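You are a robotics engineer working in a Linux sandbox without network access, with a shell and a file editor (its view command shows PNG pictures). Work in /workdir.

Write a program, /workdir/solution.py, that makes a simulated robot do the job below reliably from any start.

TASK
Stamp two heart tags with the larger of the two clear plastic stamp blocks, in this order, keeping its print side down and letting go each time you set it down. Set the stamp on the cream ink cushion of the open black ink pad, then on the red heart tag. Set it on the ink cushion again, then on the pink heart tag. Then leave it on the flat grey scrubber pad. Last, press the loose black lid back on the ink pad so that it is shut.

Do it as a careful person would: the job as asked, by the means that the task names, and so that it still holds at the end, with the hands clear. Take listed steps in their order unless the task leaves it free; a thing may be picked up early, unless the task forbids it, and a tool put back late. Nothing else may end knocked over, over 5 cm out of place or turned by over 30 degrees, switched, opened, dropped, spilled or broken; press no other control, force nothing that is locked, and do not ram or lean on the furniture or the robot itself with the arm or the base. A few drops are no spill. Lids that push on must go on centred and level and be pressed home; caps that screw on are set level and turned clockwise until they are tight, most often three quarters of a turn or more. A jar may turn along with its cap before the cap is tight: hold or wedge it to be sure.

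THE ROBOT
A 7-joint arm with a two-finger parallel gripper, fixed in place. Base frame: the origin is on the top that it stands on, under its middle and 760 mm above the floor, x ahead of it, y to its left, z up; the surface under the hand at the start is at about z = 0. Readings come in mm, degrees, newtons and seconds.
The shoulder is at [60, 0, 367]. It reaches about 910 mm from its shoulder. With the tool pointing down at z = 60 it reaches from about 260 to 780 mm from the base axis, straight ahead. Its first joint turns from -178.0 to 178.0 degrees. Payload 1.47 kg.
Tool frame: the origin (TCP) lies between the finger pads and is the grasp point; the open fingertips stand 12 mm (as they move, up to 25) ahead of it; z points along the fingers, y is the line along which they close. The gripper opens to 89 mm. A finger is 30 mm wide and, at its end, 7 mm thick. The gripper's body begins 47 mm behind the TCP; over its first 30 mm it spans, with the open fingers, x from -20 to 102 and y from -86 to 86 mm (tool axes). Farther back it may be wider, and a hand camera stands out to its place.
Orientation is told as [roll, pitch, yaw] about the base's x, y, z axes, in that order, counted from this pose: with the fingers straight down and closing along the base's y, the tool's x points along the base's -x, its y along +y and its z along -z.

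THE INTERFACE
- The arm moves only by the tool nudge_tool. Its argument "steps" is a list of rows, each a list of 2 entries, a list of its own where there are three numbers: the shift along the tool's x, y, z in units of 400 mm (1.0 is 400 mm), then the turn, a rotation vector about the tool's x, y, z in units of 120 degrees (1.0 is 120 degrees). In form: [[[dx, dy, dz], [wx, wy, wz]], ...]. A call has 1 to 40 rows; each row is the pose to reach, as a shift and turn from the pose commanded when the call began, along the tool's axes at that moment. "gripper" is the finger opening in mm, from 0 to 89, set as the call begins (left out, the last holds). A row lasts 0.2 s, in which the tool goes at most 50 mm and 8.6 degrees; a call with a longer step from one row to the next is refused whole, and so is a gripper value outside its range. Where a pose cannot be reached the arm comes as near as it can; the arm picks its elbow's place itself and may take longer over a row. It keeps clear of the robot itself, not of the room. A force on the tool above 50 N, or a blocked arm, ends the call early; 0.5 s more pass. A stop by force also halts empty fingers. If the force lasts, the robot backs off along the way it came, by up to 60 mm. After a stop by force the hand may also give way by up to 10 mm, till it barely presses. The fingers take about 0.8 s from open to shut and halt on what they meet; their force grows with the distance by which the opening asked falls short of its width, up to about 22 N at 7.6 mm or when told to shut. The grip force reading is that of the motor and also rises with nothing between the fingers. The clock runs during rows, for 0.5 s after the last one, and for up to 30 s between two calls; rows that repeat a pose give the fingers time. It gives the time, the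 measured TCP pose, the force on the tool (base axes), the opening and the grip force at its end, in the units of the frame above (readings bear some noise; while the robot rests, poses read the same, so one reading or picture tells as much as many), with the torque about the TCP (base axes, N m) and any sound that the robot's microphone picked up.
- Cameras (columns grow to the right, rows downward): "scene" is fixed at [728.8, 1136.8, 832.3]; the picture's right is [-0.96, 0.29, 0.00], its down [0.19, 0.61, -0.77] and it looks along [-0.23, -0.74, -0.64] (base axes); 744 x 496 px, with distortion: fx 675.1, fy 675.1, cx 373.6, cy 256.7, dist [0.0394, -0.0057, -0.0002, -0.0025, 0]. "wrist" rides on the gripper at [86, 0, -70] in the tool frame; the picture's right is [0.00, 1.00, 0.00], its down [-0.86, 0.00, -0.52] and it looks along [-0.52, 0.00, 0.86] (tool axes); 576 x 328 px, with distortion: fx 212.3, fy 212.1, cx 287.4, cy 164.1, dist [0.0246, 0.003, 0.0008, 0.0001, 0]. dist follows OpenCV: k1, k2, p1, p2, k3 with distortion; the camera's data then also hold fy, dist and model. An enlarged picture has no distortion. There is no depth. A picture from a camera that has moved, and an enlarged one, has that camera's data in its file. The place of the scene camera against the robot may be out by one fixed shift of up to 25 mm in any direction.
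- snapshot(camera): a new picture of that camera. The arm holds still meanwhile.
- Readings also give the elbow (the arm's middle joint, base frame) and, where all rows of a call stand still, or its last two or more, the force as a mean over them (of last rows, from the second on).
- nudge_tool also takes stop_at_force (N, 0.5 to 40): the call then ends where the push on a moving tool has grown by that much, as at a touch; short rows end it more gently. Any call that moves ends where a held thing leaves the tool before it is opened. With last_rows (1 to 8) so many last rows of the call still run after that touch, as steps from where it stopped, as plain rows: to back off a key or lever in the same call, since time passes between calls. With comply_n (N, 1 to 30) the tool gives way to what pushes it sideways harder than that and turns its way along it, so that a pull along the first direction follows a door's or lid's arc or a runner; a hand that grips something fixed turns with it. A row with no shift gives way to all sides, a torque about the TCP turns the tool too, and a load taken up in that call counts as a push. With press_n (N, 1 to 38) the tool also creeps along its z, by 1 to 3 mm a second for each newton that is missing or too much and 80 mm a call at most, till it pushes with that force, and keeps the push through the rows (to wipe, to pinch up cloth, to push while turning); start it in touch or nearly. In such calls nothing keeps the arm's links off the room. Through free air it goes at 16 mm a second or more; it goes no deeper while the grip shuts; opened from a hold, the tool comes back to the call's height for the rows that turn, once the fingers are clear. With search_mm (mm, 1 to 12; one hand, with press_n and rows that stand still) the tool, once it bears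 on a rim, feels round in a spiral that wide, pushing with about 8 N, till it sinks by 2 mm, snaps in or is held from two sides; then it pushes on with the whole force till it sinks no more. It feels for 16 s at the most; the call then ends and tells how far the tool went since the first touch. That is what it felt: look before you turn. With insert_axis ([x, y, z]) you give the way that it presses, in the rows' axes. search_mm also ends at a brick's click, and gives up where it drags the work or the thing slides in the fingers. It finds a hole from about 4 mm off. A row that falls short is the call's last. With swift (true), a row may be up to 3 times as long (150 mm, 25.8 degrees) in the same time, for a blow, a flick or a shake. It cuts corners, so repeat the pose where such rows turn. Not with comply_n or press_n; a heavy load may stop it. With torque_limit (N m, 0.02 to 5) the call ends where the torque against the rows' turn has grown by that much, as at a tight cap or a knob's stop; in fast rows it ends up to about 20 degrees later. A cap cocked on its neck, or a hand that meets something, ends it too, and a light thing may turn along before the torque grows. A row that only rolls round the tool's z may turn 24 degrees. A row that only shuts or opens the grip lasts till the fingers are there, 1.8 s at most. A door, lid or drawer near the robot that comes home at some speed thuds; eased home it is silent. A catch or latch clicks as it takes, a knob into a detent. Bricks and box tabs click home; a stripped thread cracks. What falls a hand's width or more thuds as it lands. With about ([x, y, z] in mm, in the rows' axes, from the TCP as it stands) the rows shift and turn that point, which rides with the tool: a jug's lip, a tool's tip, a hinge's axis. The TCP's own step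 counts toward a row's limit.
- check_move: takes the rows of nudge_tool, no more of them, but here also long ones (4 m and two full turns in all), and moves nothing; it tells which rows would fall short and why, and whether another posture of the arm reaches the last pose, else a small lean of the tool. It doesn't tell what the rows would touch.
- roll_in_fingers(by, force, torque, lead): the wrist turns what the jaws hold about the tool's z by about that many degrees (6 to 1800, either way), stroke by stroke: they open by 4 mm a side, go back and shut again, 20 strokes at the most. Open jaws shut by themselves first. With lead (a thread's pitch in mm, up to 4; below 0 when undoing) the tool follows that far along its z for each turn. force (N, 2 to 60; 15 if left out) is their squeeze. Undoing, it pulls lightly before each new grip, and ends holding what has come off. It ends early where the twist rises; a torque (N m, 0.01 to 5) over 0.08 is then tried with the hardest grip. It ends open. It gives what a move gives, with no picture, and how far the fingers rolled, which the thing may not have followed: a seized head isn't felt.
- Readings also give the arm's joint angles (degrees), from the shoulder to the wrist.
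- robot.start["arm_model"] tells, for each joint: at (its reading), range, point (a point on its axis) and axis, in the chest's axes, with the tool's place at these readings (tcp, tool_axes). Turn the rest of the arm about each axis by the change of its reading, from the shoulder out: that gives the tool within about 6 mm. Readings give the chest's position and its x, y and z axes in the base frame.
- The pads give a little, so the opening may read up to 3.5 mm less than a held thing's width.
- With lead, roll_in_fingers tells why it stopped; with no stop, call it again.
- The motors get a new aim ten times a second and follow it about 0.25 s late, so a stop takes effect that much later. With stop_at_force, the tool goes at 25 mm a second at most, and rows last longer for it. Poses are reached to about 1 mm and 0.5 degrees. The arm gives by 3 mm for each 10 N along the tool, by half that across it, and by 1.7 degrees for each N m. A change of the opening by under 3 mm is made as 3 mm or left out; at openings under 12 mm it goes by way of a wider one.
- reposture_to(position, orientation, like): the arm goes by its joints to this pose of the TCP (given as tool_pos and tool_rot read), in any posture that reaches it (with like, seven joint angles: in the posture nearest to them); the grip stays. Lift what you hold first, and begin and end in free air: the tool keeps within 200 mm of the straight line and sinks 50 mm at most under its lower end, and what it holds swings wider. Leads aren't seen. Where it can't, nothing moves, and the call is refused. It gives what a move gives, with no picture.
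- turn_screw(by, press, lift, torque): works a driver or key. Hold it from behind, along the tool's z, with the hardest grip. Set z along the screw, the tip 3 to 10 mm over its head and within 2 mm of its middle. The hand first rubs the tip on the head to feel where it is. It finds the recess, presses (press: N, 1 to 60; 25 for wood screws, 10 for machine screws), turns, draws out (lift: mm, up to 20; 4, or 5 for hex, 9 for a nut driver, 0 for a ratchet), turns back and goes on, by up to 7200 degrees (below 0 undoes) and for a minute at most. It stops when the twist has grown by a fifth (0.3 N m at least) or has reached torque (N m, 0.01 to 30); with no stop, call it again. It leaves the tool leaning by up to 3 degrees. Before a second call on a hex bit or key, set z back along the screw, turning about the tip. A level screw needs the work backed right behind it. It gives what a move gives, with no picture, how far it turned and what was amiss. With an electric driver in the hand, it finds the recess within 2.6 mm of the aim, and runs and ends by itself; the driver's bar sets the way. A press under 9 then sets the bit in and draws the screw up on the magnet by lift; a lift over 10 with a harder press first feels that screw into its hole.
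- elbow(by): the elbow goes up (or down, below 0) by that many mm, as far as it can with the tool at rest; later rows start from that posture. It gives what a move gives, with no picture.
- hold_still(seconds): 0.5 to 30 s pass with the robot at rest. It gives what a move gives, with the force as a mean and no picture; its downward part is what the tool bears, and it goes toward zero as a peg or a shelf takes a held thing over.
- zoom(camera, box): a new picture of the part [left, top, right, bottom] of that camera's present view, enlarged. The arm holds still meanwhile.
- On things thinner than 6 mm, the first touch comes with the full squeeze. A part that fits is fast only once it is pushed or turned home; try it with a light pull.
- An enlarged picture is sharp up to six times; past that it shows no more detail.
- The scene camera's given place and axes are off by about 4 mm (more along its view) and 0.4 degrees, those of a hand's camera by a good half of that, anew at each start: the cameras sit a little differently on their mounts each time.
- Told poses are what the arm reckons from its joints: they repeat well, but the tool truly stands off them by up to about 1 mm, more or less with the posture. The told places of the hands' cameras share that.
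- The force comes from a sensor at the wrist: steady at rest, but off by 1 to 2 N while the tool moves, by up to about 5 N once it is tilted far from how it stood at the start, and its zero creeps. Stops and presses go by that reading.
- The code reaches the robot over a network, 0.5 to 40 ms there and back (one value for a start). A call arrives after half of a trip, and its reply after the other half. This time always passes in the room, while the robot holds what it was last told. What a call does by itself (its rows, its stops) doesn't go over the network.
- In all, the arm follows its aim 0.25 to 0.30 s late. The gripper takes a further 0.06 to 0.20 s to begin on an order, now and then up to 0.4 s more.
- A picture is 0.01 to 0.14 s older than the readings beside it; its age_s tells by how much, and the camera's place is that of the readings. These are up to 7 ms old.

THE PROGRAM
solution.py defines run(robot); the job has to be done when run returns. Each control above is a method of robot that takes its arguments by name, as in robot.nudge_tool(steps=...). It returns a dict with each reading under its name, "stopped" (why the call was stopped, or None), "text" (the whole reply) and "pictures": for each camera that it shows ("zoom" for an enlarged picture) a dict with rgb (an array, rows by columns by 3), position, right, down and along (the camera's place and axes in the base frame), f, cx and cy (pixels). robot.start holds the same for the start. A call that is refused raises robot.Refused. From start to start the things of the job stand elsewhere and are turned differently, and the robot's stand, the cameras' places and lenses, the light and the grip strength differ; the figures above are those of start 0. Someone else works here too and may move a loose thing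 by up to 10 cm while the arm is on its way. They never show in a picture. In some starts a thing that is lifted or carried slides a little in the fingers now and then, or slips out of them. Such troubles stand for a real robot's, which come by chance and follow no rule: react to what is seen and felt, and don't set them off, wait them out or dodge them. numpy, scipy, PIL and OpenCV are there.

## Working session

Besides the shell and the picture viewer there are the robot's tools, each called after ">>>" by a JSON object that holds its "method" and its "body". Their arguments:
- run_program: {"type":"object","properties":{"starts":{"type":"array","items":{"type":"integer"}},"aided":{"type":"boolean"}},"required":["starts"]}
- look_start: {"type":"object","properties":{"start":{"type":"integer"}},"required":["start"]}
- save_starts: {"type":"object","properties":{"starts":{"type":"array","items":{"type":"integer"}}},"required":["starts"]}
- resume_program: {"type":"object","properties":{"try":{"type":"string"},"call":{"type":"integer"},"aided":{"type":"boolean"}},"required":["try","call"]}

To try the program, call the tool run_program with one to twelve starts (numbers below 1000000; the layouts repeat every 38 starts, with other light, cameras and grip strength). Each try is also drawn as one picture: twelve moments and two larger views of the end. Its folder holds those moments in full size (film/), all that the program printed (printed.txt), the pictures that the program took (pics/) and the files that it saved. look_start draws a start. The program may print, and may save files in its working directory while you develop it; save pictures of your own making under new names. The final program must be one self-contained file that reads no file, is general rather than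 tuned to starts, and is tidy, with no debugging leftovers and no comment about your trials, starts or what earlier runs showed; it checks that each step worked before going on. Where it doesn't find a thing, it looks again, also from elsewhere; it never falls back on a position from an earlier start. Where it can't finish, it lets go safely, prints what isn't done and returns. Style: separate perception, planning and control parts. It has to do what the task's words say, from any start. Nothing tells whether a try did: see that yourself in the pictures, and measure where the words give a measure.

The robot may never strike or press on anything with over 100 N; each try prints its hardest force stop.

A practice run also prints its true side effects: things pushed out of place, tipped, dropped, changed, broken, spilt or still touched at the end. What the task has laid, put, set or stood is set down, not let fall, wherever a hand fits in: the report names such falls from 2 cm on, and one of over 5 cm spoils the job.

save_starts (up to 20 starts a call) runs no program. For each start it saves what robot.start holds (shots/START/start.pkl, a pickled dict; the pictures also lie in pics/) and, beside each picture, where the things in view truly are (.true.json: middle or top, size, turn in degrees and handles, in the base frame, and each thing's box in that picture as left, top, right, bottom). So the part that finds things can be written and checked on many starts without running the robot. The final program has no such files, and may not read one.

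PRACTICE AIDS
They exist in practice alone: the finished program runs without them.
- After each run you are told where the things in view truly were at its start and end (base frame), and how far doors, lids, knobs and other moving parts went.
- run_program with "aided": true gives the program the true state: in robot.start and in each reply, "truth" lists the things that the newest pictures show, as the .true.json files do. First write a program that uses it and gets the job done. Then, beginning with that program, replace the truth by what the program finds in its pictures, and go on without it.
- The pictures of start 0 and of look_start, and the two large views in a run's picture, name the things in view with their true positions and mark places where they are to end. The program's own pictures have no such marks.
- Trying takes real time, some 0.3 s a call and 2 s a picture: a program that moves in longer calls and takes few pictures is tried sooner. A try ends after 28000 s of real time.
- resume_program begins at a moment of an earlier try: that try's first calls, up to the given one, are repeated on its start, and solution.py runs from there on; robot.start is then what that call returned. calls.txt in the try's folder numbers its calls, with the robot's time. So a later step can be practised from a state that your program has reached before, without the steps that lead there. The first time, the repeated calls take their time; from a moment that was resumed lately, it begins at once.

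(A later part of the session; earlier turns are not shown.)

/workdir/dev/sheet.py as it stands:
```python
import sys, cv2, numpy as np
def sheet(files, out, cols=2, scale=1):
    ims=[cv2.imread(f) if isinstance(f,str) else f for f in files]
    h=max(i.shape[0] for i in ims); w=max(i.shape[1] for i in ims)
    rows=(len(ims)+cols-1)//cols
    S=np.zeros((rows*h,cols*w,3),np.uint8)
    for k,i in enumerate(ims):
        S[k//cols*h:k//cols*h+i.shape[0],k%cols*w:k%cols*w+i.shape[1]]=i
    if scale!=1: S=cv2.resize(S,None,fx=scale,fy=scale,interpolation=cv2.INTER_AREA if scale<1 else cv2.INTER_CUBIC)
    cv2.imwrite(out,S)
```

```bash
cd /workdir && cat src/30_plan.py src/40_control.py
```

```text
# ======================================================================================
# Planning
# ======================================================================================

HOVER = 70.0            # the empty hand looks from this far over its grasp
TRAVEL_HEIGHT = 135.0   # of the TCP, for the empty hand
CARRY_HEIGHT = 30.0     # of a carried thing's foot: low, so that a slip does no harm
TIP_GAP = 2.5           # between the fingertips and what the grasped thing rests on
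FINGER_ROOM = 18.0      # the fingers open this much wider than the thing
MOST_SWIVEL = 150.0


@dataclass(frozen=True, eq=False)
class Hold:
    """How a thing sits in the fingers."""
    kind: Kind
    offset: np.ndarray      # of the middle of its foot from the TCP, in tool axes
    twist: float            # its yaw less the tool's
    lean: float             # the tool's lean at which it hangs level

    @classmethod
    def of(cls, thing, pose, pitch=0.0):
        offset = (at_height(thing.xy, thing.foot) - pose[:3]) @ tool_axes(pose)
        return cls(thing.kind, offset, wrap(thing.yaw - pose[YAW], thing.kind.period), pose[LEAN] + pitch)

    def thing(self, pose):
        foot = pose[:3] + tool_axes(pose) @ self.offset
        return Sighting(self.kind, foot[:2], foot[Z], pose[YAW] + self.twist)

    def pose_for(self, xy, foot, yaw):
        """The tool pose with this yaw that brings the thing level to a place."""
        pose = make_pose(xy, foot, yaw, self.lean)
        pose[:3] -= tool_axes(pose) @ self.offset
        return pose


class Terrain:
    """The heights that the hand must keep clear of."""

    def __init__(self, clutter, on_table, things):
        self.on_table, self.things = on_table, things
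        self.heights = clutter.copy()
        for thing in sorted(things, key=lambda thing: thing.top):
            if thing.kind.height > 1:
                fill_hull(self.heights, map_cells(thing.outline()), float(thing.top))
        plate = rounded_rectangle(PLATE_SIZE, 5.0) + PLATE_CENTRE
        fill_hull(self.heights, map_cells(plate), PLATE_TOP)
        raised = self.heights > MAT_TOP
        self.raised = np.column_stack([MAP[raised], self.heights[raised]])

    def clearance(self, points):
        """The least level distance from any of the points to something that is as high."""
        near = self.raised[np.linalg.norm(self.raised[:, :2] - points[:, :2].mean(axis=0), axis=1) < 170]
        gaps = np.linalg.norm(points[:, None, :2] - near[:, :2], axis=-1)
        return float(np.min(gaps, initial=100.0, where=near[:, Z] > points[:, None, Z] - 2))

    def route(self, start, goal):
        """A flat path that keeps away from tall things, the job's other things and the table's edge."""
        grid, step = MAP[::2, ::2], 2 * MAP_STEP
        to_tall = ndimage.distance_transform_edt(self.heights[::2, ::2] < CARRY_HEIGHT - 6) * step
        to_edge = ndimage.distance_transform_edt(self.on_table[::2, ::2]) * step
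        cost = 1 + (np.maximum(95 - to_tall, 0) / 15) ** 2 + 5 * ramp(to_edge, 70, 10)
        cost += 50 * (radius(np.moveaxis(grid, -1, 0)) > max(radius(start), radius(goal), 630) + 20)
        for thing in self.things:
            cost += 3 * ramp(np.linalg.norm(grid - thing.xy, axis=-1) - thing.kind.extent, 45, 25)
        cells = np.arange(cost.size).reshape(cost.shape)
        links = [(cells[:, :-1], cells[:, 1:]), (cells[:-1], cells[1:]),
                 (cells[:-1, :-1], cells[1:, 1:]), (cells[:-1, 1:], cells[1:, :-1])]
        first, second = (np.concatenate([link[side].ravel() for link in links]) for side in (0, 1))
        places, cost = grid.reshape(-1, 2), cost.ravel()
        weights = (cost[first] + cost[second]) * np.linalg.norm(places[first] - places[second], axis=1)
        source, cell = (int(np.linalg.norm(places - end[:2], axis=1).argmin()) for end in (goal, start))
        graph = sparse.coo_matrix((weights, (first, second)), shape=(cost.size, cost.size))
        onward = dijkstra(graph, directed=False, indices=source, return_predecessors=True)[1]
        path = [start[:2]]
        while cell != source:
            cell = onward[cell]
            path.append(places[cell])
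        smooth = ndimage.gaussian_filter1d(np.array(path), 2.0, axis=0, mode="nearest")
        return np.vstack([start[:2], smooth[3:-2:3], goal[:2]])


def support_height(xy, things):
    """The foot height of a stamp that lies at a place; halfway where it would lean on an edge."""
    foot = MAT_TOP
    for thing in things:
        if thing.kind is not STAMP:
            depth = cv2.pointPolygonTest(thing.outline().astype(np.float32), (float(xy[X]), float(xy[Y])), True)
            share = 1.0 if depth > 0 else 0.5 if depth > -STAMP.extent + 5 else 0.0
            foot = max(foot, MAT_TOP + share * (thing.top - MAT_TOP))
    return foot


def hand_points(pose, opening):
    """Points on the outside of the fingers and of the gripper's body."""
    inner, tip = opening / 2, tip_reach(opening)
    across = (-FINGER_HALF_WIDTH, 0, FINGER_HALF_WIDTH)
    half = np.vstack([box_corners(across, (inner, inner + 7), (tip,)),
                      box_corners(across, (inner + 14,), (tip - 20,)),
                      box_corners(across, (inner + 26,), (tip - 45,)),
                      box_corners((-20, 20, 60, 102), (0, 43, 86), (-47,))])
    return np.vstack([half, half * [1, -1, 1]]) @ tool_axes(pose).T + pose[:3]


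def spare_reach(pose):
    """How much farther the arm could stretch."""
    forward = tool_axes(pose)[:, Z]
    to_shoulder = SHOULDER - pose[:3] + WRIST_BEHIND_TCP * forward
    along = to_shoulder @ forward
    return WRIST_REACH - np.hypot(along, np.linalg.norm(to_shoulder - along * forward) - WRIST_OFF_AXIS)


def in_reach(pose):
    return spare_reach(pose) >= 8 and abs(swivel(pose)) <= MOST_SWIVEL


def within_reach(pose):
    """The pose, drawn in towards the robot as far as it has to be."""
    pose = pose.copy()
    while spare_reach(pose) < 8 and radius(pose) > 300:
        pose[:2] -= 5 * heading(azimuth(pose))
    return pose


def pose_cost(pose, opening, terrain):
    if not in_reach(pose):
        return np.inf
    crowding = max(25 - terrain.clearance(hand_points(pose, opening)), 0) / 5
    return crowding ** 2 + max(30 - spare_reach(pose), 0) / 8 + (swivel(pose) / 70) ** 2


def grasp_pose(thing, near_yaw, lean):
    """The grasp with the yaw nearest to near_yaw."""
    grip = thing.kind.grip
    yaw = near_yaw + wrap(thing.yaw + grip.turn - near_yaw, thing.kind.period)
    return make_pose(thing.xy, thing.foot + TIP_GAP + tip_drop(grip.width, lean), yaw, lean)


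def viewing_pose(hold, target, yaw):
    """A low pose from which the camera sees the target ahead of the held thing."""
    over = hold.pose_for(target.xy, max(CARRY_HEIGHT, target.top + 16), yaw)
    return shifted(over, ahead=-50 - hold.lean)


def plan_placing(hold, target, terrain, present_swivel):
    """The cost and tool yaw of the best way to set a held thing on a target."""
    if hold.kind is LID:
        foot, yaws = target.foot + PAD_SHUT, target.yaw - hold.twist + np.array([0, 180])
    else:
        foot, yaws = target.top, azimuth(target.xy) + np.array([present_swivel, *range(-120, 121, 15)])
    options = []
    for yaw in yaws:
        pose = hold.pose_for(target.xy, foot, yaw)
        cost = (pose_cost(pose, hold.kind.grip.width + FINGER_ROOM, terrain)
                + 0.3 * pose_cost(viewing_pose(hold, target, yaw), hold.kind.grip.width, terrain)
                + abs(swivel(pose) - present_swivel) / 200)
        options.append((cost, pose[YAW]))
    return min(options)


def plan_grasp(thing, target, terrain):
    """The best grasp of a thing from which it can be set level on the target, or None."""
    grip, best, least = thing.kind.grip, None, np.inf
    for lean in grip.leans:
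        grasps = [grasp_pose(thing, yaw, lean) for yaw in np.arange(0, 360, thing.kind.period)]
        costs = [pose_cost(pose, grip.width + FINGER_ROOM, terrain) for pose in grasps]
        grasp, cost = grasps[int(np.argmin(costs))], min(costs) + (lean / 8) ** 2
        if cost < least:
            cost += plan_placing(Hold.of(thing, grasp), target, terrain, swivel(grasp))[0]
        if cost < least:
            best, least = grasp, cost
    return best


def carry_path(hold, start, goal, terrain):
    """Poses that lift a held thing and take it to goal, as low as what lies under it allows."""
    path = terrain.route(start, goal)
    progress = np.linspace(0, 1, len(path))
    low = hold.pose_for(goal, CARRY_HEIGHT, goal[YAW])[Z]
    poses = []
    for xy, share in zip(path, progress):
        turn, lean = np.array([[swivel(start), swivel(goal)], [start[LEAN], goal[LEAN]]]) @ [1 - share, share]
        pose = make_pose(xy, low, azimuth(xy) + turn, lean)
        while terrain.clearance(np.vstack([hand_points(pose, hold.kind.grip.width),
                                           hold.thing(pose).solid(margin=2.0)])) < 4:
            pose[Z] += 8
        poses.append(pose)
    poses = np.array(poses)
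    poses[:, Z] = ndimage.maximum_filter1d(poses[:, Z], 3)
    poses[-1, Z] = max(poses[-1, Z], goal[Z])
    return poses


def travel_path(start, goal):
    """Poses that take the empty hand to goal, in an arc round the robot and over everything."""
    distance = np.linalg.norm(goal[:2] - start[:2])
    if distance < 15 and abs(goal[YAW] - start[YAW]) < 15:
        return [goal]
    ends = np.array([[radius(p), azimuth(p), max(p[Z], TRAVEL_HEIGHT), swivel(p), p[LEAN]] for p in (start, goal)])
    arc = [within_reach(make_pose(SHOULDER[:2] + r * heading(angle), z, angle + turn, lean))
           for r, angle, z, turn, lean in np.linspace(*ends, 2 + int(distance / 40))]
    return arc + [goal]


def overhead_pose(xy, z, turn):
    """A pose over a place, with the given swivel and as little lean as the reach allows."""
    poses = [make_pose(xy, z, azimuth(xy) + turn, lean) for lean in (0, 8, 16, 24)]
    return next(filter(in_reach, poses), within_reach(poses[-1]))


def survey_poses(second_look):
    """Poses from which the hand camera looks down on the whole work area."""
    places = [(520, 5), (640, 25), (560, 50), (380, 45)]
    if second_look:
        places += [(400, 80), (600, 70), (620, -20), (380, -20), (400, 20), (620, 38)]
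    poses = []
    for distance, angle in places:
        pose = make_pose(SHOULDER[:2] + distance * heading(angle), 420.0, angle, 25.0)
        pose[:3] -= tool_axes(pose) @ CAMERA_IN_TOOL
        poses.append(pose)
    return poses


# ======================================================================================
# Control
# ======================================================================================

class Mishap(Exception):
    """A step went wrong in a way that allows another attempt."""


class Arm:
    """Moves the tool through poses and keeps the latest readings."""

    SHIFT_UNIT, TURN_UNIT = 400.0, 120.0
    ROW_TURN, ROWS_PER_CALL = 6.5, 24
    SHUT_ON_THING = 50.0

    def __init__(self, robot):
        self.robot, self.reading = robot, robot.start
        self.snaps = 0

    @property
    def position(self):
        return np.array(self.reading["tool_pos"], float)

    @property
    def axes(self):
        return Rotation.from_euler("xyz", self.reading["tool_rot"], degrees=True).as_matrix() @ TOOL_AT_ZERO

    @property
    def pose(self):
        axes = self.axes
        yaw, lean = np.degrees([np.arctan2(axes[X, Y], -axes[Y, Y]), np.arctan2(axes[Z, X], -axes[Z, Z])])
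        return make_pose(self.position, self.position[Z], yaw, lean)

    @property
    def opening(self):
        return float(self.reading["grip_width"])

    def holds(self, kind):
        return -4 < self.opening - kind.grip.width < 7

    def note(self, reading):
        self.reading = reading
        self.snaps += "snap" in str(reading.get("heard", ""))

    def unfold(self, pose):
        """Go to a pose by the joints, into the plain elbow-up posture."""
        angles = Rotation.from_matrix(tool_axes(pose) @ TOOL_AT_ZERO).as_euler("xyz", degrees=True)
        self.note(self.robot.reposture_to(position=pose[:3].tolist(), orientation=angles.tolist(),
                                          like=[azimuth(pose), 15, 0, 120, 0, 45, -swivel(pose)]))

    def send(self, poses, **options):
        """One call with a row for each pose; tells whether it ran to its end."""
        position, axes = self.position, self.axes
        rows = [[((pose[:3] - position) @ axes / self.SHIFT_UNIT).tolist(),
                 (Rotation.from_matrix(axes.T @ tool_axes(pose)).as_rotvec(degrees=True) / self.TURN_UNIT).tolist()]
                for pose in poses]
        self.note(self.robot.nudge_tool(steps=rows, **options))
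        return not self.reading["stopped"]

    def rows(self, start, waypoints, step):
        poses = [start]
        for goal in waypoints:
            gap = goal - poses[-1]
            count = max(np.linalg.norm(gap[:3]) / step, np.linalg.norm(gap[3:]) / self.ROW_TURN)
            poses += list(np.linspace(poses[-1], goal, 2 + int(count))[1:])
        return poses[1:]

    def follow(self, waypoints, step=45.0):
        """Move through free air."""
        poses = self.rows(self.pose, waypoints, step)
        for first in range(0, len(poses), self.ROWS_PER_CALL):
            part = poses[first:first + self.ROWS_PER_CALL]
            if not self.send(part + part[-1:] * 2):
                raise Mishap(f"the move was stopped: {self.reading['stopped']}")
            miss = self.pose - part[-1]
            if np.linalg.norm(miss[:3]) > 12 or np.linalg.norm(wrap(miss[3:])) > 4:
                raise Mishap("the arm fell short of a pose")

    def settle(self, pose, tolerance=0.4):
        """Come to a pose as closely as the arm can."""
        for _ in range(3):
            self.follow([pose], step=25.0)
            miss = self.pose - pose
            if np.linalg.norm(miss[:2]) < tolerance and np.linalg.norm(miss[3:]) < 0.4:
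                break

    def rise(self, by):
        self.follow([shifted(self.pose, up=by)], step=25.0)

    def lower(self, z, force, slow_from=None):
        """Go straight down to z, slowly from slow_from on; tells whether something was met first."""
        start = self.pose
        slow_from = z if slow_from is None else min(slow_from, start[Z])
        bend, end = (shifted(start, up=height - start[Z]) for height in (slow_from, z))
        poses = self.rows(start, [bend], 20.0) + self.rows(bend, [end], max(1.5, (slow_from - z) / 25))
        return not self.send(poses + [end], stop_at_force=force)

    def set_fingers(self, opening):
        if abs(self.opening - opening) > 3:
            self.send([self.pose] * 5, gripper=opening)
```

```bash
cd /workdir && cat src/50_job.py; cat dev/load.py; ls runs
```

```text
# ======================================================================================
# The job
# ======================================================================================

class Unfinished(Exception):
    """The job cannot go on."""


class Job:
    """The steps of the job, each checked and tried again if need be."""

    ATTEMPTS = 6
    ON_TARGET = {CUSHION: 8.0, RED_TAG: 6.0, PINK_TAG: 6.0, SCRUBBER: 14.0}
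    SEATING_OFFSETS = ((0, 0), (0, 0), (1.5, 0), (-1.5, 0), (0, 1.5), (0, -1.5), (3, 0), (-3, 0))

    def __init__(self, robot):
        self.robot, self.arm, self.eyes = robot, Arm(robot), None
        self.known = {}
        self.clutter = None
        self.hold, self.taken_from = None, None

    def steps(self):
        """The steps in their order, each with its description."""
        yield "find the things", self.prepare
        for target in (CUSHION, RED_TAG, CUSHION, PINK_TAG, SCRUBBER):
            yield f"set the stamp on the {target.name}", lambda target=target: self.set_stamp_on(target)
        yield "shut the ink pad", self.shut_pad

    def attempt(self, step):
        for count in range(1, self.ATTEMPTS + 1):
            try:
                if count == self.ATTEMPTS - 2:
                    self.survey(())
                return step()
            except Mishap as mishap:
                print(f"  attempt {count}: {mishap}")
                self.let_go()
        raise Unfinished("no attempt worked")

    # Finding things

    def terrain(self, *left_out):
        return Terrain(*self.clutter, [thing for kind, thing in self.known.items() if kind not in left_out])

    def travel(self, pose):
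        self.arm.follow(travel_path(self.arm.pose, pose))

    def prepare(self):
        first = survey_poses(False)[0]
        self.arm.set_fingers(WIDE_OPEN)
        self.arm.unfold(first)
        self.eyes = Eyes(self.robot, self.arm)
        self.survey(KINDS)
        self.calibrate()

    def survey(self, kinds):
        """Look over the whole work area for the given things, and map what lies about."""
        self.arm.set_fingers(WIDE_OPEN)
        missing, views = list(kinds), []
        for number, pose in enumerate(survey_poses(True)):
            if not missing and number >= len(survey_poses(False)):
                break
            self.travel(pose)
            views.append(self.eyes.plain())
            for kind in list(missing):
                found = self.eyes.scan(views[-1], kind, views[-1].origin[:2], 330.0 if kind.colour else 200.0)
                if found and radius(found.xy) < 850:
                    self.known[kind] = replace(found, foot=kind.rests_at)
                    missing.remove(kind)
        if missing:
            raise Unfinished("not found: " + ", ".join(kind.name for kind in missing))
        self.clutter = map_clutter(views, self.known.values())

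    def calibrate(self):
        """Learn how the hand camera sits on its mount by viewing the lid from three sides."""
        for _ in range(2):
            axes, sightings = [], []
            for turn in (-60, 0, 60):
                self.travel(shifted(overhead_pose(self.known[LID].xy, TRAVEL_HEIGHT, turn), ahead=-25))
                sightings.append(self.locate(LID))
                axes.append(self.arm.axes)
            shift, disagreement = camera_shift(axes, sightings, LID.rests_at)
            if disagreement < 1.5 and np.linalg.norm(shift) < 14:
                self.eyes.shift += shift
                self.known[LID] = replace(sightings[-1], xy=sightings[-1].xy + (axes[-1] @ shift)[:2], foot=0.0)
                return

    def locate(self, kind):
        """Find a thing afresh with the empty hand: from here, from round about, then anywhere."""
        last = self.known[kind]
        found = self.eyes.find(last)
        for turn, ahead, z in ((50, 60, 140), (-50, -40, 140), (0, 40, 240)):
            if not found:
                self.travel(within_reach(shifted(overhead_pose(last.xy, z, turn), ahead=ahead)))
                found = self.eyes.find(last)
        if not found:
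            self.survey([kind])
            found = self.known[kind]
        if kind is STAMP:
            foot = support_height(found.xy, self.known.values())
            if abs(foot - found.foot) > 2:
                found = self.eyes.inspect(kind, found.xy, 20.0, (foot,)) or found
        self.known[kind] = found
        return found

    # Taking and carrying

    def pick_up(self, kind, target):
        """Grasp a thing so that it can be set on the target."""
        self.arm.set_fingers(kind.grip.width + FINGER_ROOM)
        for _ in range(4):
            planned = self.known[kind]
            grasp = plan_grasp(planned, self.known[target], self.terrain(kind, CUSHION if kind is LID else None))
            if grasp is None:
                raise Unfinished(f"the {kind.name} or the {target.name} is out of reach")
            self.travel(shifted(grasp, up=HOVER))
            thing = self.locate(kind)
            if thing.distance(planned) < 10 and abs(wrap(thing.yaw - planned.yaw, kind.period)) < 12:
                break
        else:
            raise Mishap(f"the {kind.name} is never where it was just seen")
        grasp = grasp_pose(thing, grasp[YAW], grasp[LEAN])
        self.arm.set_fingers(kind.grip.width + FINGER_ROOM)
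        self.arm.follow([*travel_path(self.arm.pose, shifted(grasp, up=HOVER)), shifted(grasp, up=35)])
        self.arm.settle(shifted(grasp, up=20), tolerance=1.0)
        if self.arm.lower(grasp[Z], force=6.0):
            raise Mishap(f"the fingers met something on their way round the {kind.name}")
        self.arm.set_fingers(Arm.SHUT_ON_THING)
        if not self.arm.holds(kind):
            raise Mishap(f"the fingers missed the {kind.name}")
        pose = self.arm.pose
        ahead = (thing.xy - pose[:2]) @ heading(pose[YAW])
        centred = replace(thing, xy=shifted(pose, ahead=ahead)[:2], yaw=pose[YAW] - kind.grip.turn)
        self.hold, self.taken_from = Hold.of(centred, pose), (centred, pose[YAW])

    def check_grip(self):
        if not self.arm.holds(self.hold.kind):
            raise Mishap(f"the {self.hold.kind.name} slipped out")

    def carry(self, goal):
        self.arm.follow(carry_path(self.hold, self.arm.pose, goal, self.terrain(self.hold.kind)))
        self.check_grip()

    def held_mask(self):
        """What of the held thing hides the view."""
        return [self.hold.thing(self.arm.pose)] if self.hold.kind.colour else []

    def update_hold(self):
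        """See whether the held thing has slid in the fingers."""
        pose = self.arm.pose
        seen = self.eyes.held(self.hold.thing(pose))
        if seen:
            thing, pitch = seen
            self.hold = Hold.of(thing, pose, pitch if abs(pitch) > 1.5 else 0.0)

    def aim(self, kind):
        """Carry the held thing up to a target and see exactly where that is; gives the tool's yaw there."""
        for _ in range(4):
            planned = self.known[kind]
            cost, yaw = plan_placing(self.hold, planned, self.terrain(self.hold.kind, kind), swivel(self.arm.pose))
            if not np.isfinite(cost):
                raise Mishap(f"the {kind.name} needs another grasp")
            view = viewing_pose(self.hold, planned, yaw)
            for ahead, up in ((0, 0), (80, 0), (-70, 0), (0, 170)):
                self.carry(within_reach(shifted(view, ahead=ahead, up=up)))
                self.update_hold()
                found = self.eyes.find(planned, self.held_mask())
                if found:
                    break
            else:
                self.let_go()
                self.survey([kind])
                raise Mishap(f"the {kind.name} was not where it had been")
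            self.known[kind] = found
            turn = wrap(found.yaw - planned.yaw, kind.period) if self.hold.kind is LID else 0.0
            if ahead == up == 0 and found.distance(planned) < 12 and abs(turn) < 8:
                return yaw + turn
        raise Mishap(f"the {kind.name} is never where it was just seen")

    def set_down(self, foot):
        """Lower the held thing until it stands at about that height, and let go."""
        z = self.arm.position[Z] + foot - self.hold.thing(self.arm.pose).foot
        for _ in range(2):
            touched = self.arm.lower(z - 10, force=3.0, slow_from=z + 6)
            self.check_grip()
            if touched and self.arm.position[Z] < z + 10:
                return self.release(foot)
        raise Mishap(f"the {self.hold.kind.name} did not come to rest where it should")

    def release(self, foot):
        thing = replace(self.hold.thing(self.arm.pose), foot=foot)
        self.known[thing.kind], self.hold = thing, None
        self.arm.set_fingers(thing.kind.grip.width + FINGER_ROOM)
        self.arm.rise(HOVER)

    def let_go(self):
        """Put back whatever is held, or else set it down on the spot, and raise the open hand."""
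        if self.hold and self.arm.holds(self.hold.kind):
            thing, yaw = self.taken_from
            try:
                self.carry(self.hold.pose_for(thing.xy, CARRY_HEIGHT, yaw))
                return self.set_down(thing.foot)
            except Mishap:
                if self.hold and self.arm.holds(self.hold.kind):
                    self.arm.lower(15.0, force=4.0, slow_from=50.0)
        if self.hold:
            thing = self.hold.thing(self.arm.pose)
            self.known[thing.kind], self.hold = replace(thing, foot=thing.kind.rests_at), None
        self.arm.set_fingers(WIDE_OPEN)
        pose = self.arm.pose
        self.arm.send(self.arm.rows(pose, [shifted(pose, up=max(TRAVEL_HEIGHT - pose[Z], 0))], 25.0))

    # The steps

    def set_stamp_on(self, kind):
        self.pick_up(STAMP, kind)
        yaw = self.aim(kind)
        target = self.known[kind]
        self.arm.settle(self.hold.pose_for(target.xy, self.hold.thing(self.arm.pose).foot, yaw), tolerance=1.5)
        self.set_down(target.top)
        stamp = self.locate(STAMP)
        target = self.known[kind] = self.eyes.find(target) or target
        if stamp.distance(target) > self.ON_TARGET[kind]:
            raise Mishap(f"the stamp stands {stamp.distance(target):.0f} mm off the middle of the {kind.name}")

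    def seat_lid(self):
        """Bring the held lid down over the pad's rim."""
        for ahead, left in self.SEATING_OFFSETS:
            yaw = self.aim(CUSHION)
            pad = self.known[CUSHION]
            yaw += wrap(pad.yaw - self.hold.twist - yaw, LID.period)
            over = shifted(self.hold.pose_for(pad.xy, pad.top + 5, yaw), ahead=ahead, left=left)
            self.arm.follow([shifted(over, up=max(self.arm.position[Z] - over[Z], 0))], step=25.0)
            self.arm.settle(over)
            snaps, home = self.arm.snaps, over[Z] - 5 - CUSHION_TOP + PAD_SHUT
            self.arm.lower(home - 6, force=10.0, slow_from=over[Z])
            self.check_grip()
            if self.arm.snaps > snaps or self.arm.position[Z] - home < 0.6 * (PAD_RIM - PAD_SHUT):
                return
        raise Mishap("the lid does not go over the rim")

    def shut_pad(self):
        self.pick_up(LID, CUSHION)
        snaps = self.arm.snaps
        self.seat_lid()
        pad = self.known[CUSHION]
        self.release(pad.foot + PAD_SHUT)
        over = self.arm.pose
        self.arm.set_fingers(20.0)
        drop = tip_drop(20.0, over[LEAN])
        home = pad.foot + PAD_SHUT + LID_HEIGHT + drop
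        for force in (18.0, 30.0):
            self.arm.follow([make_pose(pad.xy, home + 15, over[YAW], over[LEAN])], step=25.0)
            self.arm.lower(home - 14, force, slow_from=home + 6)
            proud = self.arm.position[Z] - home
            if self.arm.snaps > snaps:
                break
        self.arm.follow([over], step=25.0)
        self.arm.set_fingers(WIDE_OPEN)
        lid = self.locate(LID)
        if lid.distance(pad) > 10 or proud > (3.5 if self.arm.snaps > snaps else 1.5):
            raise Mishap("the lid is not home")


def run(robot):
    job = Job(robot)
    to_do = list(job.steps())
    try:
        while to_do:
            job.attempt(to_do[0][1])
            print("done:", to_do.pop(0)[0])
    except (Unfinished, Mishap, robot.Refused) as trouble:
        print(f"stopped ({trouble}); not done:", "; ".join(name for name, _ in to_do))
    finally:
        job.let_go()
import sys,glob,pickle,json,numpy as np,cv2,types,time
sys.path.insert(0,'/workdir/dev')
from sheet import sheet
np.set_printoptions(precision=2,suppress=True,linewidth=200)
def load():
    src=''.join(open(f).read() for f in sorted(glob.glob('/workdir/src/*.py')))
    m=types.ModuleType('sol'); sys.modules['sol']=m; exec(compile(src,'sol','exec'),m.__dict__); return m
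S=load()
def mkview(x,gains,shift=(0,0,0)):
    p,R=x['pose']; return S.View(x['pic'],R@np.array(shift,float),gains,[h@R.T+p for h in S.finger_hulls(x['grip'])])
NAMES={'large clear stamp':S.STAMP,'watermark ink pad':S.CUSHION,'red':S.RED_TAG,'pink':S.PINK_TAG,'stamp scrubber':S.SCRUBBER,'ink pad lid':S.LID}
def runs():
    for f in sorted(glob.glob('/workdir/runs/007_*/data.pkl')):
        d=pickle.load(open(f,'rb')); T={**d[0]['truth'],**d[-1]['truth']}
        g=S.white_balance(d[0]['pic'])
        yield f.split('/')[-2],d,T,g
def things(T):
    return {k:S.Sighting(k,np.array(T[n]['centre'][:2]),k.rests_at,T[n]['yaw']) for n,k in NAMES.items()}
def picture(path):
    j=json.load(open(path+'.json')); j['rgb']=cv2.imread(path+'.png')[...,::-1].copy(); return j
def bgr(v,gamma=1):
    im=((v.rgb.clip(0,255)/255)**gamma*255).astype(np.uint8)[...,::-1].copy()
    cs,_=cv2.findContours((v.seen==0).astype(np.uint8),cv2.RETR_LIST,cv2.CHAIN_APPROX_NONE); cv2.drawContours(im,cs,-1,(0,0,255),1); return im
003_start0
004_start0
005_start0
006_start0
007_start1
007_start11
007_start12
007_start16
007_start17
007_start21
007_start24
007_start27
007_start3
007_start30
007_start5
007_start8
008_start0
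```

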